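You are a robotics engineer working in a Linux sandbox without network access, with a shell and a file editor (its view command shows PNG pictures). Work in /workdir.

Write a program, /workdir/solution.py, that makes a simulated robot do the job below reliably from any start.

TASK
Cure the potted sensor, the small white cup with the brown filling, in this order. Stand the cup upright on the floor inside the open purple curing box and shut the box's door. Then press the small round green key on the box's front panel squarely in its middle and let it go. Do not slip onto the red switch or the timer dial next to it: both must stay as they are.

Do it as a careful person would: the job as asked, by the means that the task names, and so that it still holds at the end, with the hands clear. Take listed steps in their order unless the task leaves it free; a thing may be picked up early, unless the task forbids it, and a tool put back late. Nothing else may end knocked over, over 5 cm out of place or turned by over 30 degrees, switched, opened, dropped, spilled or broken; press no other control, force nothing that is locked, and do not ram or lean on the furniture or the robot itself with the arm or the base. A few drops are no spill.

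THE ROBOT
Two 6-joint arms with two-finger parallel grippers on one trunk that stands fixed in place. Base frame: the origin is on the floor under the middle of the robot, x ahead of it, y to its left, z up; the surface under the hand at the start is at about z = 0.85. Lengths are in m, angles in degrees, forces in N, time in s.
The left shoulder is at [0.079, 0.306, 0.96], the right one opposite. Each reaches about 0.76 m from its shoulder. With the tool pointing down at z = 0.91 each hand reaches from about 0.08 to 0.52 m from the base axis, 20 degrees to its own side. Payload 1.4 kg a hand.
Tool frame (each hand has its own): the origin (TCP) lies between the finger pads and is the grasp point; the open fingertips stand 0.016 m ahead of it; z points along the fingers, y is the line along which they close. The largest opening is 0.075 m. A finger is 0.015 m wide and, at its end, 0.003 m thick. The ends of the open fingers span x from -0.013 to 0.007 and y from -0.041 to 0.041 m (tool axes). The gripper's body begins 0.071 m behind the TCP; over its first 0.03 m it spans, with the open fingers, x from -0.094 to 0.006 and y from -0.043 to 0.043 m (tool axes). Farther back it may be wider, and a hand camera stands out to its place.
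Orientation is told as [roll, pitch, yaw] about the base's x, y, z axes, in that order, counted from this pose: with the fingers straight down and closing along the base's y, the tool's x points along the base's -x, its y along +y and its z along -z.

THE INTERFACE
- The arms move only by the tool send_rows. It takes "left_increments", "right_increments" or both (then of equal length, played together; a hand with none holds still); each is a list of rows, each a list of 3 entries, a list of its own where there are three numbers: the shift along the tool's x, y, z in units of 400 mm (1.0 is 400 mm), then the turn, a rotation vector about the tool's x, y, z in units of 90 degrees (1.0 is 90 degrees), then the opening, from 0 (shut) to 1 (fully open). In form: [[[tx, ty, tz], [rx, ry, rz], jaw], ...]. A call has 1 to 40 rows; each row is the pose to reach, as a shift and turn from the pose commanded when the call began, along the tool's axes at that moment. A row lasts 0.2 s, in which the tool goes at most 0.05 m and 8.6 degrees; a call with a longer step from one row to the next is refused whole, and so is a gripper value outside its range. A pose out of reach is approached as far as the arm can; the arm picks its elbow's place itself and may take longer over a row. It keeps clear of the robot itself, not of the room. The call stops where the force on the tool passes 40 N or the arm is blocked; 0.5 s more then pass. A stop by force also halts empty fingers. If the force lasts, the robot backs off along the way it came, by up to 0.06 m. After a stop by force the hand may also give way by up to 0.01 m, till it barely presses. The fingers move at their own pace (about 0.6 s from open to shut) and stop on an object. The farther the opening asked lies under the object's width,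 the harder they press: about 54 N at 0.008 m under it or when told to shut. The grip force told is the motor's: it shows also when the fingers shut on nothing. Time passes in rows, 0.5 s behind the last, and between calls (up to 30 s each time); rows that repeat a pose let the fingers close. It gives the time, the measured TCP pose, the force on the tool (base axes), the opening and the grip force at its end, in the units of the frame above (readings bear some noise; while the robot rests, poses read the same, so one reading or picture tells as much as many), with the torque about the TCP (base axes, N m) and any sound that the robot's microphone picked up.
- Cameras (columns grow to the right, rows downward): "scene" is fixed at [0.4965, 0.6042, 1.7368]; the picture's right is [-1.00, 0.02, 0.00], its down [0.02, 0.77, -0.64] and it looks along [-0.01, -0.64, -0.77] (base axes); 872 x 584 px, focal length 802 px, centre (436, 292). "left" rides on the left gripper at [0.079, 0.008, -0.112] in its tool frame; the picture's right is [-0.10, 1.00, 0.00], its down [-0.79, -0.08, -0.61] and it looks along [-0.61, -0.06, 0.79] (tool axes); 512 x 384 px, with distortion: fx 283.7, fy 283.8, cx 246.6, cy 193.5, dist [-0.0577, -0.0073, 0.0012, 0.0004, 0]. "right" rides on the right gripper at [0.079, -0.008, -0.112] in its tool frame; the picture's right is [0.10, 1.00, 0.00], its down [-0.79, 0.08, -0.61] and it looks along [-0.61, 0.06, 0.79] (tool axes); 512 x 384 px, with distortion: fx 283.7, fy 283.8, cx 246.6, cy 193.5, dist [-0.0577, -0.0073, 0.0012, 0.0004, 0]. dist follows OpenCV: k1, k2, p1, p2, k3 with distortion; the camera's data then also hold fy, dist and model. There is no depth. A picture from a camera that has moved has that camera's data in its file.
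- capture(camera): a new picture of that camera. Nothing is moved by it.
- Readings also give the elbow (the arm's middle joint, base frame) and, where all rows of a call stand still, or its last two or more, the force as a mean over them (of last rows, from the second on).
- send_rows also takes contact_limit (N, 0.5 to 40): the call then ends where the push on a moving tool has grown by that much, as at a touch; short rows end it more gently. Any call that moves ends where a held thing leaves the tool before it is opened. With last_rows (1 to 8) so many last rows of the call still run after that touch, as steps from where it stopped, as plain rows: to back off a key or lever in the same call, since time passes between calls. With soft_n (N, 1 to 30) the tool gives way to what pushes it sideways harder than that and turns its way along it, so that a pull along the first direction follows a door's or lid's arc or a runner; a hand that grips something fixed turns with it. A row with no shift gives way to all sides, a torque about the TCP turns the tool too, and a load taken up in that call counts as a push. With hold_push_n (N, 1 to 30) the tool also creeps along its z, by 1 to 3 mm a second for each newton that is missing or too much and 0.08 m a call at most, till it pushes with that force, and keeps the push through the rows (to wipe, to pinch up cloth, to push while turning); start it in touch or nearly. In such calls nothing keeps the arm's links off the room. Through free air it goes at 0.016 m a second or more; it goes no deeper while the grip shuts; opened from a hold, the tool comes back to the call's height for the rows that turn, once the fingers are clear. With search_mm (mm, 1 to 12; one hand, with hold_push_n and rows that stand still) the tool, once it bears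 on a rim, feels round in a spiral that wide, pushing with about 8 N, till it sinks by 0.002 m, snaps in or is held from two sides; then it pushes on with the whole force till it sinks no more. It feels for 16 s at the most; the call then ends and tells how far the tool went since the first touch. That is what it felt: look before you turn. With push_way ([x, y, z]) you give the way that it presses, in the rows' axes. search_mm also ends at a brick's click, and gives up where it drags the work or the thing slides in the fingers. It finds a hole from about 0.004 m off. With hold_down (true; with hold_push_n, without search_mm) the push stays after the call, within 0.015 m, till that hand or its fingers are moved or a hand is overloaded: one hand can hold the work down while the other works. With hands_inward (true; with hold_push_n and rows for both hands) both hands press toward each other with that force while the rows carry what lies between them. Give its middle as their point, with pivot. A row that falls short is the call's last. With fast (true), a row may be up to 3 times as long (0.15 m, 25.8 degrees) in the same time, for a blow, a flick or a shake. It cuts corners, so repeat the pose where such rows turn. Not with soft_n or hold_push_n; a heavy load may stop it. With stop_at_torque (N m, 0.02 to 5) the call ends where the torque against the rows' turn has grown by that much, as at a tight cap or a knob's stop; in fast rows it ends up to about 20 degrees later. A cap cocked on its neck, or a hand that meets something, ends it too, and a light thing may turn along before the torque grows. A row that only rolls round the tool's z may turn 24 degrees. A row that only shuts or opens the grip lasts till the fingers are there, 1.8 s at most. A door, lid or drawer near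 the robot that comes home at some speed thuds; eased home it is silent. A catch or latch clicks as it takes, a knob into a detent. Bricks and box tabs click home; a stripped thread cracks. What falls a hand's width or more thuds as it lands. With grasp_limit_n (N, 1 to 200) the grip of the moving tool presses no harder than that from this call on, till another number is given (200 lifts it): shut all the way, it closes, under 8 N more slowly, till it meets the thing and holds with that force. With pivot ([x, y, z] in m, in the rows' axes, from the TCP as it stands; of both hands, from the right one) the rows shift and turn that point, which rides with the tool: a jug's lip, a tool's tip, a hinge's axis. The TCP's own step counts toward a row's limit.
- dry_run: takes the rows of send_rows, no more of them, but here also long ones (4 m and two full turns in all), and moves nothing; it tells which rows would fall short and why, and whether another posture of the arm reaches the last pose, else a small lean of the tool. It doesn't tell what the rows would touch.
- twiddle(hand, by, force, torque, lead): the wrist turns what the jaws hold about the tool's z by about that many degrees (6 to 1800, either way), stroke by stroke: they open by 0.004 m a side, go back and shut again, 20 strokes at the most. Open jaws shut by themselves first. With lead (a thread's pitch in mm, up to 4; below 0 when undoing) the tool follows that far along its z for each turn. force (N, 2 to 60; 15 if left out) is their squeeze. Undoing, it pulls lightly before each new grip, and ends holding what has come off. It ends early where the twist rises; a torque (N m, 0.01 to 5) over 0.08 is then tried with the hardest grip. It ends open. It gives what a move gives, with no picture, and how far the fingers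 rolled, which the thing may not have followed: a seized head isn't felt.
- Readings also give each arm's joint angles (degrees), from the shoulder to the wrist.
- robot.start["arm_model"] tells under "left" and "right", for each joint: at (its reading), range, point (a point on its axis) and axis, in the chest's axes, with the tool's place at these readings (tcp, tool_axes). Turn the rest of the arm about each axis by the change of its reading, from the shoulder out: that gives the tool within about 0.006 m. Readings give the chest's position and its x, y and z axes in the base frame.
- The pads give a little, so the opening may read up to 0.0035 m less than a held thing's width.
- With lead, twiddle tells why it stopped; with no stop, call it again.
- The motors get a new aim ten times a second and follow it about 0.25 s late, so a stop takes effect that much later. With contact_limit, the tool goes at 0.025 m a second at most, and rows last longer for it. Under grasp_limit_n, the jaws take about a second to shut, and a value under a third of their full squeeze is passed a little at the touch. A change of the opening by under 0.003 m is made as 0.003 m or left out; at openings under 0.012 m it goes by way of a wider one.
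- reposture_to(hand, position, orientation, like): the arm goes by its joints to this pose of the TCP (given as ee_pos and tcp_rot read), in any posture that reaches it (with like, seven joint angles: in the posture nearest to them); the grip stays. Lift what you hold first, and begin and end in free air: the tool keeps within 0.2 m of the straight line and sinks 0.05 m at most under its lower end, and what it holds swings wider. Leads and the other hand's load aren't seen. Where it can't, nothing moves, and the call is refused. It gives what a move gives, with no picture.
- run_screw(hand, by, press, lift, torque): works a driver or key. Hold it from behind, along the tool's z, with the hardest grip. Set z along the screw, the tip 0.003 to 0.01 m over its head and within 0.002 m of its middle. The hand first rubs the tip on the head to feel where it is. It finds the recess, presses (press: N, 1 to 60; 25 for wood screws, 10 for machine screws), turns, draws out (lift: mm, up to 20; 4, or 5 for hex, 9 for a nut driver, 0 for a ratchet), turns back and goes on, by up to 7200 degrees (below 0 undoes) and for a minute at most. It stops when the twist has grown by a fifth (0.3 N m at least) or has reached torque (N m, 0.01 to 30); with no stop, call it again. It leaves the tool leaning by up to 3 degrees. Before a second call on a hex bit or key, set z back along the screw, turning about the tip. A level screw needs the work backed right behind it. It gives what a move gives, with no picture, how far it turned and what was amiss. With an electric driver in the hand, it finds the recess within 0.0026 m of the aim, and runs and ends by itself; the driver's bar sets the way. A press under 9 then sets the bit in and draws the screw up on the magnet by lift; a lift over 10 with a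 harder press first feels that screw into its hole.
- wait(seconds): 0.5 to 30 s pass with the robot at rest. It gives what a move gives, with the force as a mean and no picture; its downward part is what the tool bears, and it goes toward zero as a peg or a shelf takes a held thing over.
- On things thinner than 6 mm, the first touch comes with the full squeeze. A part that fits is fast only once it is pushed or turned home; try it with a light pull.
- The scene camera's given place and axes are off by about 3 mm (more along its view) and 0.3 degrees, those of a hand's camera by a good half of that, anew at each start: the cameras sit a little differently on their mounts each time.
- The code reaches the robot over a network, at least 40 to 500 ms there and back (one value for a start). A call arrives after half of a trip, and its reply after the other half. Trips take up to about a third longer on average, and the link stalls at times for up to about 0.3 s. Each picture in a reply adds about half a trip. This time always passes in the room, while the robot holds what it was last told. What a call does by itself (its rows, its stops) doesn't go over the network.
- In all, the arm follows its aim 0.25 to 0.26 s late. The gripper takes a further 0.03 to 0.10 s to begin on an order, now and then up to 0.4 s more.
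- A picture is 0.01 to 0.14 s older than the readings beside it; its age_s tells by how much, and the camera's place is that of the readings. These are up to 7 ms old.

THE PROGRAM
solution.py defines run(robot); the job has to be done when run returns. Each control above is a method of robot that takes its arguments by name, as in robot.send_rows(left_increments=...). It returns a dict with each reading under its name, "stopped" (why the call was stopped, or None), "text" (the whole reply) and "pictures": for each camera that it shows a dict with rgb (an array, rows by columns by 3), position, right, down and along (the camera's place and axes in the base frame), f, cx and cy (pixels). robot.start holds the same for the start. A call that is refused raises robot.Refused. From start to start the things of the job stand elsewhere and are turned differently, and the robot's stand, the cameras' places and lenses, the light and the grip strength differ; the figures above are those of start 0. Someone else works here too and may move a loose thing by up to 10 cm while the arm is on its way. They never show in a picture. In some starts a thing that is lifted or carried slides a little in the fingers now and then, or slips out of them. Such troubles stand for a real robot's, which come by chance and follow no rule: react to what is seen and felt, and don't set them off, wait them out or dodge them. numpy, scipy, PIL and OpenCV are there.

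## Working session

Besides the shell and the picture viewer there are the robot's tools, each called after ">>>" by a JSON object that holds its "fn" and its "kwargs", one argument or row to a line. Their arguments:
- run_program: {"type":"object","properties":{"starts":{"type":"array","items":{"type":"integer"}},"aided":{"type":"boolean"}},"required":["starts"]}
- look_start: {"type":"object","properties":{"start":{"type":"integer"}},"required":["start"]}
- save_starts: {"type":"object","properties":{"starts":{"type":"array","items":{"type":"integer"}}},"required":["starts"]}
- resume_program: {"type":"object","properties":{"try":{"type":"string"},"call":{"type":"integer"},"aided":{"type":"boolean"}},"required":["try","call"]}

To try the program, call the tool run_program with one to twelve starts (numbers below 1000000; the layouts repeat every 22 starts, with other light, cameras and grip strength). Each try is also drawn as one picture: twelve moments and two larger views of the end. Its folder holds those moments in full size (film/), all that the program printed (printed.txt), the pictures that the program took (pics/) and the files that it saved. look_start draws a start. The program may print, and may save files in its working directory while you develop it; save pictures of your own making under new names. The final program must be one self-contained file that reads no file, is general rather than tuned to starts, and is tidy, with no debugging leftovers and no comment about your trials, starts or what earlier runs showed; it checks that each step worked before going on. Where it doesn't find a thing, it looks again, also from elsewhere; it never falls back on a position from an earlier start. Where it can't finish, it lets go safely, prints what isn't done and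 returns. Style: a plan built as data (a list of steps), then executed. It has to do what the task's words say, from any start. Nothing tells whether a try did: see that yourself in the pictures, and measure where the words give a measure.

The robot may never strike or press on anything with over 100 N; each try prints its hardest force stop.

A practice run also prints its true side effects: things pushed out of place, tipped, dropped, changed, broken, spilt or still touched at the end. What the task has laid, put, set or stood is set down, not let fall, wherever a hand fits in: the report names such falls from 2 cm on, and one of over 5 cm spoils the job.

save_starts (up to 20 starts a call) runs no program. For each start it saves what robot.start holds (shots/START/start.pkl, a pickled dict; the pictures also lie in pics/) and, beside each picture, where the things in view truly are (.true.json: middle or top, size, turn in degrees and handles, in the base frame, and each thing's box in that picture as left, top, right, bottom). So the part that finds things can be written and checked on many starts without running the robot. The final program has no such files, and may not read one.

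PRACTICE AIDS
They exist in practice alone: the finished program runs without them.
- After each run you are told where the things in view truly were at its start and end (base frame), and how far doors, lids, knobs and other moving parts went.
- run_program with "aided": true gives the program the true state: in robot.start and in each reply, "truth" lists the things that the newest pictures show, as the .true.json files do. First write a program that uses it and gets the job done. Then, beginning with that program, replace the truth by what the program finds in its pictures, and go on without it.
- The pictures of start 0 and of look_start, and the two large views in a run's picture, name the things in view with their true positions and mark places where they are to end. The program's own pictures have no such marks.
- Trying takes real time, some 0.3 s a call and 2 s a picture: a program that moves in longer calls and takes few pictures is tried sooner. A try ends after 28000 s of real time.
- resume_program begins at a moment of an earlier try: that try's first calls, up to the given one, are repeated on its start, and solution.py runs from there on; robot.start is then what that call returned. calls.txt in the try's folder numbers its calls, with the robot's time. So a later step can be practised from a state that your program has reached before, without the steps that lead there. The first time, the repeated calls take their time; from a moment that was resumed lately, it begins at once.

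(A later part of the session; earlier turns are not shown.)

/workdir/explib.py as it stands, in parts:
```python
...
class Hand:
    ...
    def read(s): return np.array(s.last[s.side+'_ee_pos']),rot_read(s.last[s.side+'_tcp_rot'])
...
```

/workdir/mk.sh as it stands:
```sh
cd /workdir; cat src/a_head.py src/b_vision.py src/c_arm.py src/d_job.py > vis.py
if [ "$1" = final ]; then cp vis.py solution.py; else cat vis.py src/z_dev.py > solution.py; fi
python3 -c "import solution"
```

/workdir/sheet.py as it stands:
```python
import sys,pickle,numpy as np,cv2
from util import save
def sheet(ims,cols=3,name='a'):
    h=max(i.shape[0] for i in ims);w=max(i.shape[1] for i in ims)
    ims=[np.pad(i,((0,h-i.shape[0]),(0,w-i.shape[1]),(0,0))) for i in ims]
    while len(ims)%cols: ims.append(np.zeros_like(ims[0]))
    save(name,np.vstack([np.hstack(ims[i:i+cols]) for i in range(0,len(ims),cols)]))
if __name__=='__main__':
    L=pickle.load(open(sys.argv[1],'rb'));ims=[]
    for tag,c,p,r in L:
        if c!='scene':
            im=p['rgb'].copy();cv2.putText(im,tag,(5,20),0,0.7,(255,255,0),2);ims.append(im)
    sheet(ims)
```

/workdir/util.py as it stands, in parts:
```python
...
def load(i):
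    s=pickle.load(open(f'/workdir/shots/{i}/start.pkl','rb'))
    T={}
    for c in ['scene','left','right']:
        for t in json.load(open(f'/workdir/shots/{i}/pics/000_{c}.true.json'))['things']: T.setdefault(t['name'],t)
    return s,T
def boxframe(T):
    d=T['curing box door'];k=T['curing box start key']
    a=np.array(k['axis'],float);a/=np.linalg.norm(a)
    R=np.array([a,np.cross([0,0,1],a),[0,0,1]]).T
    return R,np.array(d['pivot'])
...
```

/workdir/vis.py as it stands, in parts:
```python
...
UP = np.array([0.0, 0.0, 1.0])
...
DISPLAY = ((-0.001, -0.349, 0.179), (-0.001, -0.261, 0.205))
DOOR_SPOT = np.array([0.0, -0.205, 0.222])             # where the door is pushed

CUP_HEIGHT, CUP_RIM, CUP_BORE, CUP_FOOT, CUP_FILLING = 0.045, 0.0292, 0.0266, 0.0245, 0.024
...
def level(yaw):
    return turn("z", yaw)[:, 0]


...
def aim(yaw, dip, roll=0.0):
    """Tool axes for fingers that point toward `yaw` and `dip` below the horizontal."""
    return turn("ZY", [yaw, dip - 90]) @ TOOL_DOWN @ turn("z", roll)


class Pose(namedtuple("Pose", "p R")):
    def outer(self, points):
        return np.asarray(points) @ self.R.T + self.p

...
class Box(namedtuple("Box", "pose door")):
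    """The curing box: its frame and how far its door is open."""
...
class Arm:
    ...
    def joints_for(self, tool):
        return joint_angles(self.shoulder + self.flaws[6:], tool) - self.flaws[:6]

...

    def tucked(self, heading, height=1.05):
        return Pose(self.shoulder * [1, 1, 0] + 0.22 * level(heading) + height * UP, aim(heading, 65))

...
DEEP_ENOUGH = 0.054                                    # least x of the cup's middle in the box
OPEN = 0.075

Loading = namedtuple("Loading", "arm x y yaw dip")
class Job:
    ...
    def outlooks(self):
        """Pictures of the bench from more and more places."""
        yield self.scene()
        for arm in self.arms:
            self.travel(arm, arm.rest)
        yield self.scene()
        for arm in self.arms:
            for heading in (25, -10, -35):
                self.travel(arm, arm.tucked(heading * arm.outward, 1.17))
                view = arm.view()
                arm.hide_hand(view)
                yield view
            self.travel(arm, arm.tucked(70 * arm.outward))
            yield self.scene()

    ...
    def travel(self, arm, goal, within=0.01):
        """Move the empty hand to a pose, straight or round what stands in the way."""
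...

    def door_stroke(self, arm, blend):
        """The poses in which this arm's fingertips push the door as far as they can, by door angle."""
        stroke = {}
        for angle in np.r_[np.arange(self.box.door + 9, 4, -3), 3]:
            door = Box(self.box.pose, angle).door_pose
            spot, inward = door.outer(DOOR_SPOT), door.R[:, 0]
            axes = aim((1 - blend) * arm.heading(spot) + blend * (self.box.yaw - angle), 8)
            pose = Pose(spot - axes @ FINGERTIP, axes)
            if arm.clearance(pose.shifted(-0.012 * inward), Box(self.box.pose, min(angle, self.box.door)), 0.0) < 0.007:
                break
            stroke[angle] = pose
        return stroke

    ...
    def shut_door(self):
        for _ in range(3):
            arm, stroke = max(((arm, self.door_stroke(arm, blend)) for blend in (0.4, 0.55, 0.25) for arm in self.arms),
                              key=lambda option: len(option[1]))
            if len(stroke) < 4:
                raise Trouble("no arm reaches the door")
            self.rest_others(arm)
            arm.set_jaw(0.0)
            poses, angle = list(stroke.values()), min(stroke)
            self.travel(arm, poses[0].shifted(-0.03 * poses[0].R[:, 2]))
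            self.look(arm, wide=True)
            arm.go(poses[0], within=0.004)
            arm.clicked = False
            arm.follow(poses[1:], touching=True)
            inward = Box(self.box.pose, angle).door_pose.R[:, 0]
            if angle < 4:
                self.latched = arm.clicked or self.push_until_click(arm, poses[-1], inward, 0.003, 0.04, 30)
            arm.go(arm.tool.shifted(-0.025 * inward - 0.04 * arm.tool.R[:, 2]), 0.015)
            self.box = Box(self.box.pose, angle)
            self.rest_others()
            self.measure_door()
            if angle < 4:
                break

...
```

```bash
cd /workdir && python3 - <<'E'
s=open('src/d_job.py').read()
s=s.replace("def door_stroke(self, arm, blend):","def door_stroke(self, arm, blend, dip, reach):")
s=s.replace("spot, inward = door.outer(DOOR_SPOT), door.R[:, 0]","spot, inward = door.outer([0, -reach, PUSH_HEIGHT]), door.R[:, 0]")
s=s.replace("blend * (self.box.yaw - angle), 8)","blend * (self.box.yaw - angle), dip)")
s=s.replace("""            arm, stroke = max(((arm, self.door_stroke(arm, blend)) for blend in (0.4, 0.55, 0.25) for arm in self.arms),
                              key=lambda option: len(option[1]))
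""","""            styles = product((0.205, 0.228), (8, -6), (0.4, 0.55, 0.3), self.arms)
            arm, stroke = max(((arm, self.door_stroke(arm, blend, dip, reach)) for reach, dip, blend, arm in styles),
                              key=lambda option: len(option[1]))
""")
s=s.replace("OPEN = 0.075\n","PUSH_HEIGHT = 0.218                                    # on the door's frame, above its handle\nOPEN = 0.075\n")
s=s.replace("self.travel(arm, arm.tucked(heading * arm.outward, 1.17))","self.travel(arm, arm.tucked(heading * arm.outward, 0.3, 1.15, 60))")
open('src/d_job.py','w').write(s)
s=open('src/c_arm.py').read()
s=s.replace("""    def tucked(self, heading, height=1.05):
        return Pose(self.shoulder * [1, 1, 0] + 0.22 * level(heading) + height * UP, aim(heading, 65))""","""    def tucked(self, heading, reach=0.22, height=1.05, dip=62):
        return Pose(self.shoulder * [1, 1, 0] + reach * level(heading) + height * UP, aim(heading, dip))""")
open('src/c_arm.py','w').write(s)
s=open('src/a_head.py').read()
s=s.replace("DOOR_SPOT = np.array([0.0, -0.205, 0.222])             # where the door is pushed\n","")
open('src/a_head.py','w').write(s)
E
sh mk.sh
cat > t3.py <<'E'
import time
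from util import *
from vis import *
np.set_printoptions(precision=3,suppress=True,linewidth=150)
s,T=load(9);R,o=boxframe(T)
class Fake: start=s
j=Job(Fake())
for d in (90.,70,60.,55,50.,45):
    j.box=Box(Pose(o,R),d);t=time.time()
    print(d,[(arm.side,r,dip,bl,int(min(st))) for r,dip,bl,arm in product((0.205, 0.228), (8, -6), (0.4, 0.55, 0.3), j.arms) for st in [j.door_stroke(arm,bl,dip,r)] if len(st)>3],time.time()-t)
a=j.arms[0];print(a.joints_for(a.tucked(0,.3,1.15,60)))
E
python3 t3.py
```

```text
90.0 [('left', 0.205, -6, 0.3, 39), ('left', 0.228, 8, 0.3, 45), ('left', 0.228, -6, 0.4, 36), ('left', 0.228, -6, 0.3, 36)] 0.044770240783691406
70 [('right', 0.205, 8, 0.4, 3), ('left', 0.205, 8, 0.3, 52), ('right', 0.205, -6, 0.4, 3), ('left', 0.205, -6, 0.4, 40), ('left', 0.205, -6, 0.3, 40), ('right', 0.228, 8, 0.4, 3), ('left', 0.228, 8, 0.4, 46), ('left', 0.228, 8, 0.3, 46), ('right', 0.228, -6, 0.4, 3), ('left', 0.228, -6, 0.4, 34), ('left', 0.228, -6, 0.55, 37), ('left', 0.228, -6, 0.3, 34)] 0.09340238571166992
60.0 [('right', 0.205, 8, 0.4, 3), ('left', 0.205, 8, 0.4, 60), ('left', 0.205, 8, 0.3, 54), ('right', 0.205, -6, 0.4, 3), ('left', 0.205, -6, 0.4, 39), ('left', 0.205, -6, 0.55, 42), ('right', 0.205, -6, 0.3, 3), ('left', 0.205, -6, 0.3, 39), ('right', 0.228, 8, 0.4, 3), ('left', 0.228, 8, 0.4, 48), ('left', 0.228, 8, 0.55, 54), ('right', 0.228, 8, 0.3, 3), ('left', 0.228, 8, 0.3, 45), ('right', 0.228, -6, 0.4, 3), ('left', 0.228, -6, 0.4, 36), ('left', 0.228, -6, 0.55, 36), ('right', 0.228, -6, 0.3, 3), ('left', 0.228, -6, 0.3, 36)] 0.1072840690612793
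55 [('right', 0.205, 8, 0.4, 3), ('right', 0.205, 8, 0.55, 3), ('right', 0.205, 8, 0.3, 3), ('left', 0.205, 8, 0.3, 52), ('right', 0.205, -6, 0.4, 3), ('left', 0.205, -6, 0.4, 40), ('left', 0.205, -6, 0.55, 43), ('right', 0.205, -6, 0.3, 3), ('left', 0.205, -6, 0.3, 40), ('right', 0.228, 8, 0.4, 3), ('left', 0.228, 8, 0.4, 46), ('right', 0.228, 8, 0.55, 3), ('left', 0.228, 8, 0.55, 52), ('right', 0.228, 8, 0.3, 3), ('left', 0.228, 8, 0.3, 46), ('right', 0.228, -6, 0.4, 3), ('left', 0.228, -6, 0.4, 34), ('left', 0.228, -6, 0.55, 37), ('right', 0.228, -6, 0.3, 3), ('left', 0.228, -6, 0.3, 34)] 0.12016916275024414
50.0 [('right', 0.205, 8, 0.4, 3), ('right', 0.205, 8, 0.55, 3), ('right', 0.205, 8, 0.3, 3), ('right', 0.205, -6, 0.4, 3), ('left', 0.205, -6, 0.4, 41), ('left', 0.205, -6, 0.55, 44), ('right', 0.205, -6, 0.3, 3), ('left', 0.205, -6, 0.3, 38), ('right', 0.228, 8, 0.4, 3), ('left', 0.228, 8, 0.4, 47), ('right', 0.228, 8, 0.55, 3), ('right', 0.228, 8, 0.3, 3), ('left', 0.228, 8, 0.3, 47), ('right', 0.228, -6, 0.4, 3), ('left', 0.228, -6, 0.4, 35), ('left', 0.228, -6, 0.55, 38), ('right', 0.228, -6, 0.3, 3), ('left', 0.228, -6, 0.3, 35)] 0.10583066940307617
45 [('right', 0.205, 8, 0.4, 3), ('right', 0.205, 8, 0.55, 3), ('right', 0.205, 8, 0.3, 3), ('right', 0.205, -6, 0.4, 3), ('left', 0.205, -6, 0.4, 39), ('right', 0.205, -6, 0.55, 3), ('left', 0.205, -6, 0.55, 42), ('right', 0.205, -6, 0.3, 3), ('left', 0.205, -6, 0.3, 39), ('right', 0.228, 8, 0.4, 3), ('right', 0.228, 8, 0.55, 3), ('right', 0.228, 8, 0.3, 3), ('left', 0.228, 8, 0.3, 45), ('right', 0.228, -6, 0.4, 3), ('left', 0.228, -6, 0.4, 36), ('left', 0.228, -6, 0.55, 36), ('right', 0.228, -6, 0.3, 3), ('left', 0.228, -6, 0.3, 36)] 0.1005556583404541
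[ 0.    89.918 51.618 98.299  0.     0.   ]
```

>>> {"fn": "run_program", "kwargs": {
  "starts": [13],
  "aided": true
}}

```text
start 13: the program ran to its end; ended at 142 s after 77 calls; force stops 0; side effects: none; picture: runs/007_start13/film.png
truly, at the start (base frame, m): potted sensor cup middle [0.565, -0.27, 0.873], turned -45.0 degrees; curing box floor top [0.76, 0.018, 0.885], turned -90.0 degrees; curing box door middle [0.504, 0.143, 0.976], turned to 90.0 degrees (shut 0.0, open 110.0); curing box start key middle [0.63, -0.177, 0.912], slid to -0.0 (shut 0.0, open 0.003); curing box power switch middle [0.628, -0.13, 0.912], turned to 7.0 degrees (shut -7.0, open 7.0); curing box timer dial middle [0.619, -0.155, 0.978], turned to 20.0 degrees (shut -70.0, open 70.0); loaded board middle [0.48, 0.27, 0.851], turned -90.0 degrees; lacquered board middle [0.47, -0.2, 0.856], turned -90.0 degrees; reflow oven profile dial middle [0.557, 0.51, 1.015], turned to -70.0 degrees (shut -70.0, open 70.0); reflow oven drawer middle [0.621, 0.56, 0.909], slid to 0.0 (shut 0.0, open 0.23); vacuum chamber lid middle [0.718, -0.57, 0.97], turned to -0.0 degrees (shut 0.0, open 100.0)
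truly, at the end (base frame, m): curing box door middle [0.639, 0.022, 0.976], turned to 0.0 degrees (shut 0.0, open 110.0); curing box start key middle [0.63, -0.177, 0.912], slid to -0.0 (shut 0.0, open 0.003); curing box power switch middle [0.628, -0.13, 0.912], turned to 7.0 degrees (shut -7.0, open 7.0); curing box timer dial middle [0.619, -0.155, 0.978], turned to 20.0 degrees (shut -70.0, open 70.0); reflow oven profile dial middle [0.557, 0.51, 1.015], turned to -70.0 degrees (shut -70.0, open 70.0); loaded board middle [0.48, 0.27, 0.851], turned -90.0 degrees; lacquered board middle [0.47, -0.2, 0.856], turned -90.0 degrees
truly, parts that move: curing box door turns from 0 (shut) to 110 (open) degrees: 90 at the start, -0 to 90 on the way, 0 at the end; curing box start key slides from 0 (shut) to 3 (open) mm: -0 at the start, -0 to 3 on the way, -0 at the end; curing box power switch turns from -7 (shut) to 7 (open) degrees: 7 at the start, 7 to 7 on the way, 7 at the end; curing box timer dial turns from -70 (shut) to 70 (open) degrees: 20 at the start, 20 to 20 on the way, 20 at the end; reflow oven profile dial turns from -70 (shut) to 70 (open) degrees: -70 at the start, -70 to -70 on the way, -70 at the end; reflow oven drawer slides from 0 (shut) to 230 (open) mm: 0 at the start, 0 to 0 on the way, 0 at the end; vacuum chamber lid turns from 0 (shut) to 100 (open) degrees: -0 at the start, -0 to -0 on the way, -0 at the end; reflow oven power switch turns from -7 (shut) to 7 (open) degrees: -7 at the start, -7 to -7 on the way, -7 at the end
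```

```bash
cd /workdir && cat runs/007_start13/log.txt | cut -c1-190; cat > ov.py <<'E'
import sys,glob,cv2
from sheet import sheet
d=glob.glob('runs/%03d_*'%int(sys.argv[1]))[0]
fs=sorted(glob.glob(d+'/o*.jpg'))
if len(sys.argv)>2: fs=[f for f in fs if int(f[-7:-4]) in map(int,sys.argv[2:])]
ims=[cv2.imread(f)[:,:,::-1] for f in fs]
if len(ims)>6: ims=[cv2.resize(i,None,fx=.75,fy=.75,interpolation=cv2.INTER_AREA) for i in ims]
sheet(ims,4 if len(ims)>6 else min(3,len(ims)),'a')
E
python3 ov.py 7
```

```text
survey t=0
  r - 4 to [ 397.3 -299.2  984.5] err [ 0.2 -0.4 -0.2] 0.4 F [-5.   0.8 -2.2] o 0.0 bend 59 
  l - 4 to [397.7 302.3 986.1] err [-0.8 -0.8 -1.6] 0.3 F [-0.7 -0.3 -0.7] o 0.0 bend 60 
     TRUE cup [ -67.  -420.    45.5] tilt 0 door 90.0
  fit 1 scene Box 645 0.75 p [637.1 151.4 855.7] yaw -0.5 door 90.1
  fit 1 scene Box 645 0.75 p [637.1 151.4 855.7] yaw -0.5 door 90.1
  fit 1 scene Box 646 0.75 p [638.  153.  854.4] yaw -0.5 door 90.2
  r - 9 to [-419.3 -618.   200. ] err [-0.1  0.2  2.1] 0.6 F [3.9 0.  3.9] o 0.0 bend 96 
  l - 9 to [-427.2  293.1  200. ] err [-0.2 -1.   1.2] 0.7 F [2.6 0.2 1.9] o 0.0 bend 96 
     TRUE cup [ -67.  -420.    45.5] tilt 0 door 90.0
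  fit 2 scene Box 780 0.91 p [637.1 151.3 855.8] yaw -0.5 door 89.7
  fit 2 scene Box 780 0.91 p [637.1 151.3 855.8] yaw -0.5 door 89.7
  fit 2 scene Box 779 0.91 p [637.4 152.4 854.8] yaw -0.5 door 89.9
plan_loading t=23
   -> right [0.06, -0.16, 20.038, 28.0]
fetch_cup t=23
search_cup t=23
     TRUE cup [ -67.  -420.    45.5] tilt 0 door 90.0
  fit 3 scene Cup 102 0.96 at [ -68.3 -428.5   48.6] moved [-0.9 -4.3  3.6] lean 0.0 doubt [1.4 4.4 4.9 0.3 0.3]
take_bearings t=28
  r - 17 to [-150. -220.  130.] err [-3.9 -1.4 -2.1] 0.4 F [-5.1 -3.6 -1.1] o 74.9 bend 84 
     TRUE cup [ -67.  -420.    45.5] tilt 0 door 90.0
  fit 4  Box 247 0.84 shift [ 2.  12.6  0.2] rot [-0.8 -0.9 -0.7] door 91.5 doubt [0.5 0.4 0.5 0.1 0.1 0.1 0.2]
     flaws [ 1.  -0.4 -0.3 -0.5 -2.   0.3  0.9  8.9  0.1] tool [-151.9 -208.8  128.1]
     TRUE cup [ -67.  -420.    45.5] tilt 0 door 90.0
  fit 5  Box 257 0.90 shift [ 0.5 -0.2 -0.1] rot [-0.   0.1  0.1] door 91.3 doubt [0.5 0.4 0.4 0.1 0.1 0.1 0.2]
     flaws [ 0.9 -0.4 -0.3 -0.4 -1.9  0.2  1.5  8.8  0.2] tool [-151.4 -209.   128.1]
sight_cup t=32
  r - 8 to [-142.1 -430.7  140. ] err [ 3.2 -2.9  0.4] 0.7 F [-5.7  1.1 -3.2] o 74.9 bend 70 
     TRUE cup [ -67.  -420.    45.5] tilt 0 door 90.0
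  fit 6  Box 205 0.84 shift [-1.1 -2.5 -0.1] rot [ 1.6 -0.2  0.8] door 89.9 doubt [1.  0.5 1.4 0.2 0.4 0.1 0.7]
     flaws [ 0.4 -0.3 -0.2 -0.7  0.1 -0.1 -0.1  4.5 -0.4] tool [-139.9 -436.1  140.2]
  fit 6  Cup 102 0.96 at [ -73.4 -423.2   48.6] moved [-4.4 -0.8  3.6] lean 0.8 doubt [1.2 0.3 1.1 0.7 0.7]
  fit 6  Cup 10 0.18 at [-180.6 -323.5   49.5] moved [-7.9  7.4  4.5] lean 0.7 doubt [ 8.9  9.6 13.5  1.7  1.7]
grasp t=36
  r - 3 to [-115.7 -426.6   84. ] err [-2.   0.6 -5.8] 1.0 F [ 2.5 -0.8  0.2] o 74.9 bend 95 
  r - 1 to [-115.7 -426.6   84. ] err [-0.2  0.5  0.6] 0.1 F [ 0.9 -0.8 -4.4] o 74.9 bend 95 
     TRUE cup [ -67.  -420.    45.5] tilt 0 door 90.0
  fit 7  Box 191 0.83 shift [-0.2 -1.6 -0.6] rot [ 0.1  0.5 -0.2] door 89.9 doubt [0.8 0.5 1.  0.2 0.3 0.1 0.7]
     flaws [ 0.3 -0.4 -0.3 -0.2  0.1  0.1  1.1  3.9  0.2] tool [-116.1 -427.7   84. ]
  fit 7  Cup 88 0.83 at [ -71.6 -422.1   45.2] moved [ 1.8  1.1 -3.4] lean 0.9 doubt [1.1 0.3 0.5 0.5 0.5]
  r - 6 to [ -71.6 -422.1   38.2] err [-1.1 -0.9  0.8] 0.3 F [-4.9  0.3  1.2] o 74.9 bend 89 
  r - 3 to [ -69.2 -422.9   66.8] err [-1.8 -0.5 -4.6] 0.9 F [ 1.   0.3 -5.4] o 58.9 bend 84 
  r - 1 to [ -69.2 -422.9   66.8] err [-0.2  0.6  0.2] 0.2 F [ 5.4 -0.2 -0.8] o 58.9 bend 85 
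watch_cup t=48
     TRUE cup [ -67.  -420.    70.5] tilt 1 door 90.0
  fit 8  Box 126 0.91 shift [-4.5 -2.   0.4] rot [ 0.  -0.7  0.2] door 89.9 doubt [0.9 1.3 0.9 0.2 0.3 0.2 0.7]
     flaws [ 0.2 -0.2  0.1 -1.   0.3 -0.2 -4.8  2.5 -1. ] tool [ -73.8 -424.3   67.4]
  fit 8  Cup 51 0.76 at [ -74.2 -424.1   70.4] moved [ 1.3 -0.2 -1.8] lean 1.5 doubt [0.6 0.4 0.2 0.6 0.4]
   held [-1.9  0.3 -2.3] lean 1.5
  r - 1 to [ -86.9 -421.2   68.8] err [-2.5  0.1 -1.2] 0.5 F [-2.6 -0.4 -2.6] o 58.9 bend 88 
  r - 14 to [ -86.7 -160.9   68.6] err [-1.3  0.4 -4.4] 0.7 F [-8.7 -5.  -2.5] o 58.9 bend 57 
  r - 1 to [ -86.7 -160.9   68.6] err [ 0.1  0.4 -2.3] 0.3 F [ 2.6  1.1 -2. ] o 58.9 bend 57 
watch_cup t=54
     TRUE cup [ -75.  -158.    68.5] tilt 1 door 90.0
  fit 9  Box 95 0.59 shift [1.8 5.6 2.6] rot [-1.2  0.3  0.1] door 89.8 doubt [2.3 1.1 0.4 0.1 0.4 0.5 0.7]
     flaws [ 0.6 -0.1 -0.3  0.3 -0.4 -0.6  0.4  8.6  1.1] tool [ -84.7 -154.9   68.9]
  fit 9  Cup 46 0.70 at [ -85.7 -156.    72.5] moved [-0.7 -1.4  0.6] lean 1.2 doubt [0.6 0.4 0.3 0.6 0.5]
   held [-1.6 -0.8 -3.5] lean 1.2
set_down t=54
  r T 8 to [ -86.7 -159.2   38.6] err [3.8 3.4 6.4] 1.2 F [6.5 5.  1.5] o 58.9 bend 64 
  r - 5 to [-130.  -171.3   94.2] err [2.4 1.  5.9] 0.8 F [5.3 2.  0.5] o 74.9 bend 74 
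     TRUE cup [ -74.  -157.    45.5] tilt 0 door 90.0
  fit 10  Box 117 0.74 shift [ 5.5  1.1 -3.8] rot [-0.5 -0.6 -0.9] door 89.9 doubt [0.9 0.9 0.8 0.1 0.3 0.4 0.6]
     flaws [ 0.6 -0.6 -0.3 -0.5 -1.6 -0.4  2.4 11.1 -0. ] tool [-122.  -169.2   96.3]
  fit 10  Cup 93 0.88 at [ -82.7 -156.9   46.9] moved [5.4 3.1 1.9] lean 1.2 doubt [0.9 0.4 0.5 0.5 0.5]
load_cup t=61
plan_loading t=61
   -> right [0.064, -0.17, 9.164, 28.0]
grasp t=61
  r - 3 to [-132.8 -165.4   71.7] err [-1.1 -0.1  0.8] 0.4 F [ 3.9  2.5 -0.2] o 74.9 bend 91 
     TRUE cup [ -74.  -157.    45.5] tilt 0 door 90.0
  fit 11  Box 131 0.72 shift [ 2.8  1.3 -1.5] rot [-0.1 -0.3 -0.4] door 89.8 doubt [1.4 1.1 0.6 0.1 0.3 0.5 0.7]
     flaws [ 0.6 -0.9 -0.3 -0.9 -2.1 -0.4  3.8 12.7 -0.7] tool [-131.1 -164.2   71.1]
  fit 11  Cup 49 0.91 at [ -79.8 -154.8   45.6] moved [ 2.8  2.  -1.3] lean 1.6 doubt [1.4 0.4 0.5 0.7 0.9]
  r - 6 to [ -79.8 -154.8   38.6] err [-0.6 -0.2  2. ] 0.4 F [-6.1 -4.8  0.2] o 74.9 bend 80 
  r - 5 to [ -88.5 -169.9   88.1] err [-0.8  0.  -4.9] 0.8 F [ 4.3  3.3 -2.1] o 57.9 bend 84 
  r - 1 to [ -88.5 -169.9   88.1] err [-1.2 -1.9 -2.5] 0.6 F [ 0.8  1.1 -0.2] o 57.9 bend 85 
watch_cup t=73
     TRUE cup [ -84.  -174.    88.5] tilt 3 door 90.0
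  fit 12  Box 134 0.86 shift [0.5 1.3 0.6] rot [-0.1 -0.1 -0.4] door 89.8 doubt [1.  0.7 0.5 0.1 0.3 0.4 0.7]
     flaws [ 0.7 -0.9 -0.4 -0.8 -2.6 -0.2  4.3 14.4 -0.5] tool [ -89.1 -170.5   86.2]
  fit 12  Cup 36 0.97 at [ -87.1 -170.5   86.2] moved [ 3.3 -0.2 -3.8] lean 4.8 doubt [2.2 0.7 0.7 1.  2. ]
   held [-0.9 -0.3  1.8] lean 4.8
  r - 4 to [ -26.  -170.6   93. ] err [-2.5 -0.1 -4.2] 0.9 F [-9.1 -4.9 -1.5] o 57.9 bend 67 
  r - 1 to [ -26.  -170.6   93. ] err [0.2 0.5 0.1] 0.2 F [-1.7 -0.5 -2.7] o 57.9 bend 67 
watch_cup t=76
     TRUE cup [ -20.  -174.    95.5] tilt 4 door 90.0
  fit 13  Box 131 0.82 shift [-2.3 -3.   2.8] rot [-0.1  0.5  1.7] door 90.0 doubt [0.8 0.7 0.4 0.1 0.2 0.4 0.6]
     flaws [ 0.4 -0.5 -0.4 -0.  -0.8 -1.1  3.7 10.6  0.6] tool [ -28.1 -173.2   95.9]
  fit 13  Cup 35 0.92 at [ -24.6 -173.3   95.7] moved [ 1.5 -0.2 -0.2] lean 4.1 doubt [2.  0.7 0.7 0.9 2. ]
   held [-1.4 -0.8  3.2] lean 4.1
  r - 8 to [  56.9 -170.2   93. ] err [-0.3 -0.4  0.4] 0.4 F [-15.8  -6.8  -2.7] o 57.9 bend 26 
watch_cup t=79
     TRUE cup [  66.  -172.    94.5] tilt 4 door 90.0
  fit 14  Box 0 0.00 shift [ 0. -0.  0.] rot [0. 0. 0.] door 89.9 doubt [3.  3.  3.  0.8 0.8 0.8 0.7]
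  fit 14  Cup 34 0.89 at [  60.4 -171.    93.7] moved [ 0.2 -0.2  0.5] lean 4.0 doubt [2.  0.6 0.7 0.9 2. ]
   held [-2.  -1.1  3.1] lean 4.0
set_down t=79
  r T 4 to [  56.8 -169.7   78.4] err [-0.   1.1  3. ] 0.5 F [8.7 4.2 0.6] o 57.9 bend 30 
  r - 3 to [  33.5 -175.2   89.4] err [1.5 1.6 4.5] 0.9 F [8.1 4.8 0.7] o 74.6 bend 43 
  r - 9 to [ -66.5 -175.2   89.4] err [-0.3 -1.1  0.7] 0.3 F [6.  3.8 0.2] o 74.9 bend 80 
     TRUE cup [  67.  -172.    80.5] tilt 0 door 90.0
  fit 15  Box 166 0.85 shift [ 0.9 -1.9 -1. ] rot [ 0.2 -0.6 -0.4] door 90.1 doubt [0.3 0.4 0.5 0.1 0.3 0.2 0.7]
     flaws [ 0.3 -0.6 -0.3 -0.9 -1.2 -1.   2.5  9.5 -0.6] tool [ -65.9 -178.2   89.1]
  fit 15  Cup 50 1.00 at [  75.3 -166.4   81.1] moved [11.3  3.5  1.1] lean 0.6 doubt [2.8 0.6 0.7 0.9 1.9]
shut_door t=87
  r - 20 to [-419.4 -617.7  200. ] err [-0.3  0.2 -3. ] 0.2 F [ 0.7  2.5 -5.1] o 74.9 bend 96 
  l - 18 to [-232.3   65.7  226.9] err [-0.2  0.5 -1.6] 0.7 F [ 0.3 -0.6  0.9] o 0.0 bend 120 
     TRUE cup [  67.  -172.    80.5] tilt 0 door 90.0
  fit 16  Box 231 0.97 shift [ 9.4 10.6 -0.8] rot [-0.5 -0.1  0.7] door 90.1 doubt [0.5 1.9 0.8 0.6 0.1 0.2 0.5]
     flaws [ 0.8 -0.6 -0.1 -1.3 -0.2 -0.9  6.1  5.9 -1.4] tool [-223.1   76.8  224.5]
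  l - 2 to [-212.7   43.3  222.7] err [0.5 0.1 3.8] 0.7 F [-3.6  1.5 -0.9] o 0.0 bend 120 
  l T 32 to [ -25.3 -199.5  222.7] err [-0.4  2.  -4.9] 0.9 F [-6.4  4.3 -2.3] o 0.0 bend 62 
push_until_click t=108
     heard click call 59
  l T 1 to [ -22.3 -199.6  222.7] err [ 0.1  1.9 -3.5] 0.6 F [-9.4  5.8 -3.5] o 0.0 bend 61 CLICK
  l - 5 to [ -84.4 -182.9  225.1] err [ 1.9 -2.8 -5.8] 0.8 F [ 7.5 -5.2  0.9] o 0.0 bend 79 CLICK
  l - 20 to [-426.6  293.4  200. ] err [-0.5  0.7 -3.3] 0.9 F [-1.1 -2.7 -3.4] o 0.0 bend 97 CLICK
measure_door t=115
     TRUE cup [  67.  -172.    80.5] tilt 0 door -0.0
  fit 17 scene Box 521 0.72 p [638.4 153.4 855.4] yaw -0.5 door -0.4
press_key t=115
  r - 22 to [-111.8 -324.5   94.2] err [ 1.2 -0.5  2.6] 0.6 F [-3.5 -1.1 -0.2] o 0.0 bend 122 
  fit 18  Fin 27 0.33 shift [ 0.6 -0.9 -0. ] doubt [0.9 0.2 1.6]
  fit 19  Box 335 0.81 shift [-4.3 -1.8  1.2] rot [-0.  -0.4  0.9] door 1.2 doubt [0.4 0.2 0.8 0.1 0.3 0.1 0.2]
     flaws [ 0.3 -0.5  0.1 -1.8 -0.4 -1.4 -1.4  5.8 -1.1] tool [-115.  -326.8   98. ]
  r - 3 to [ -61.8 -324.5   64.2] err [-0.7 -0.4  2.6] 0.5 F [-3.2 -1.5  1.9] o 0.0 bend 109 
  fit 20  Box 275 0.90 shift [ 0.1 -0.4  2.4] rot [-0.   0.3  0. ] door 1.5 doubt [0.7 0.3 0.7 0.1 0.2 0.1 0.2]
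     flaws [ 0.3 -0.2  0.1 -1.1 -0.3 -1.4 -1.4  5.5  0.5] tool [ -62.4 -325.3   69.2]
  r - 3 to [ -41.8 -325.7   64.4] err [ 0.6  0.3 -0.3] 0.4 F [-4.9 -1.   2.2] o 0.0 bend 104 
  fit 21  Box 256 0.94 shift [-0.1 -0.1  0.1] rot [-0.   0.3  0. ] door 1.5 doubt [0.6 0.2 0.6 0.1 0.2 0.1 0.2]
     flaws [ 0.3 -0.   0.1 -0.6 -0.3 -1.2 -1.4  5.5  1.3] tool [ -41.3 -325.6   64.1]
  r - 2 to [ -30.8 -325.7   64.4] err [ 0.2 -0.4 -0.3] 0.2 F [-4.3 -0.7  1.5] o 0.0 bend 101 
  fit 22  Box 249 0.96 shift [ 0.2 -0.1  0.1] rot [-0.   0.1 -0. ] door 1.4 doubt [0.6 0.2 0.6 0.1 0.2 0.1 0.3]
     flaws [ 0.3  0.   0.1 -0.4 -0.2 -1.2 -1.2  5.5  1.6] tool [ -30.4 -326.2   64.2]
push_until_click t=133
  r T 1 to [ -22.8 -325.7   64.4] err [-1.1  0.2  0.9] 0.1 F [-5.8 -1.8  2.5] o 0.0 bend 99 
     heard click call 74
  r T 1 to [ -20.8 -325.7   64.4] err [-1.4  0.3  0.8] 0.2 F [-8.1 -1.9  2.5] o 0.0 bend 99 CLICK
  r - 3 to [ -61.8 -325.7   64.4] err [-0.   0.3  0. ] 0.3 F [ 3.8  0.9 -3.5] o 0.0 bend 109 CLICK
  fit 23  Box 271 0.92 shift [-0.  -2.4 -0.4] rot [-0.1  0.  -0.1] door 1.6 doubt [0.6 0.3 0.6 0.1 0.2 0.1 0.2]
     flaws [ 0.1 -0.   0.1 -0.5 -0.2 -1.3 -1.4  4.5  1.4] tool [ -61.9 -327.9   64. ]
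clear_hands t=136
  r - 22 to [-419.4 -617.7  200. ] err [ 0.3 -0.6 -2.3] 0.4 F [ 0.2  2.2 -1.4] o 0.0 bend 96 CLICK
END clock 142 real 202 calls 77
```

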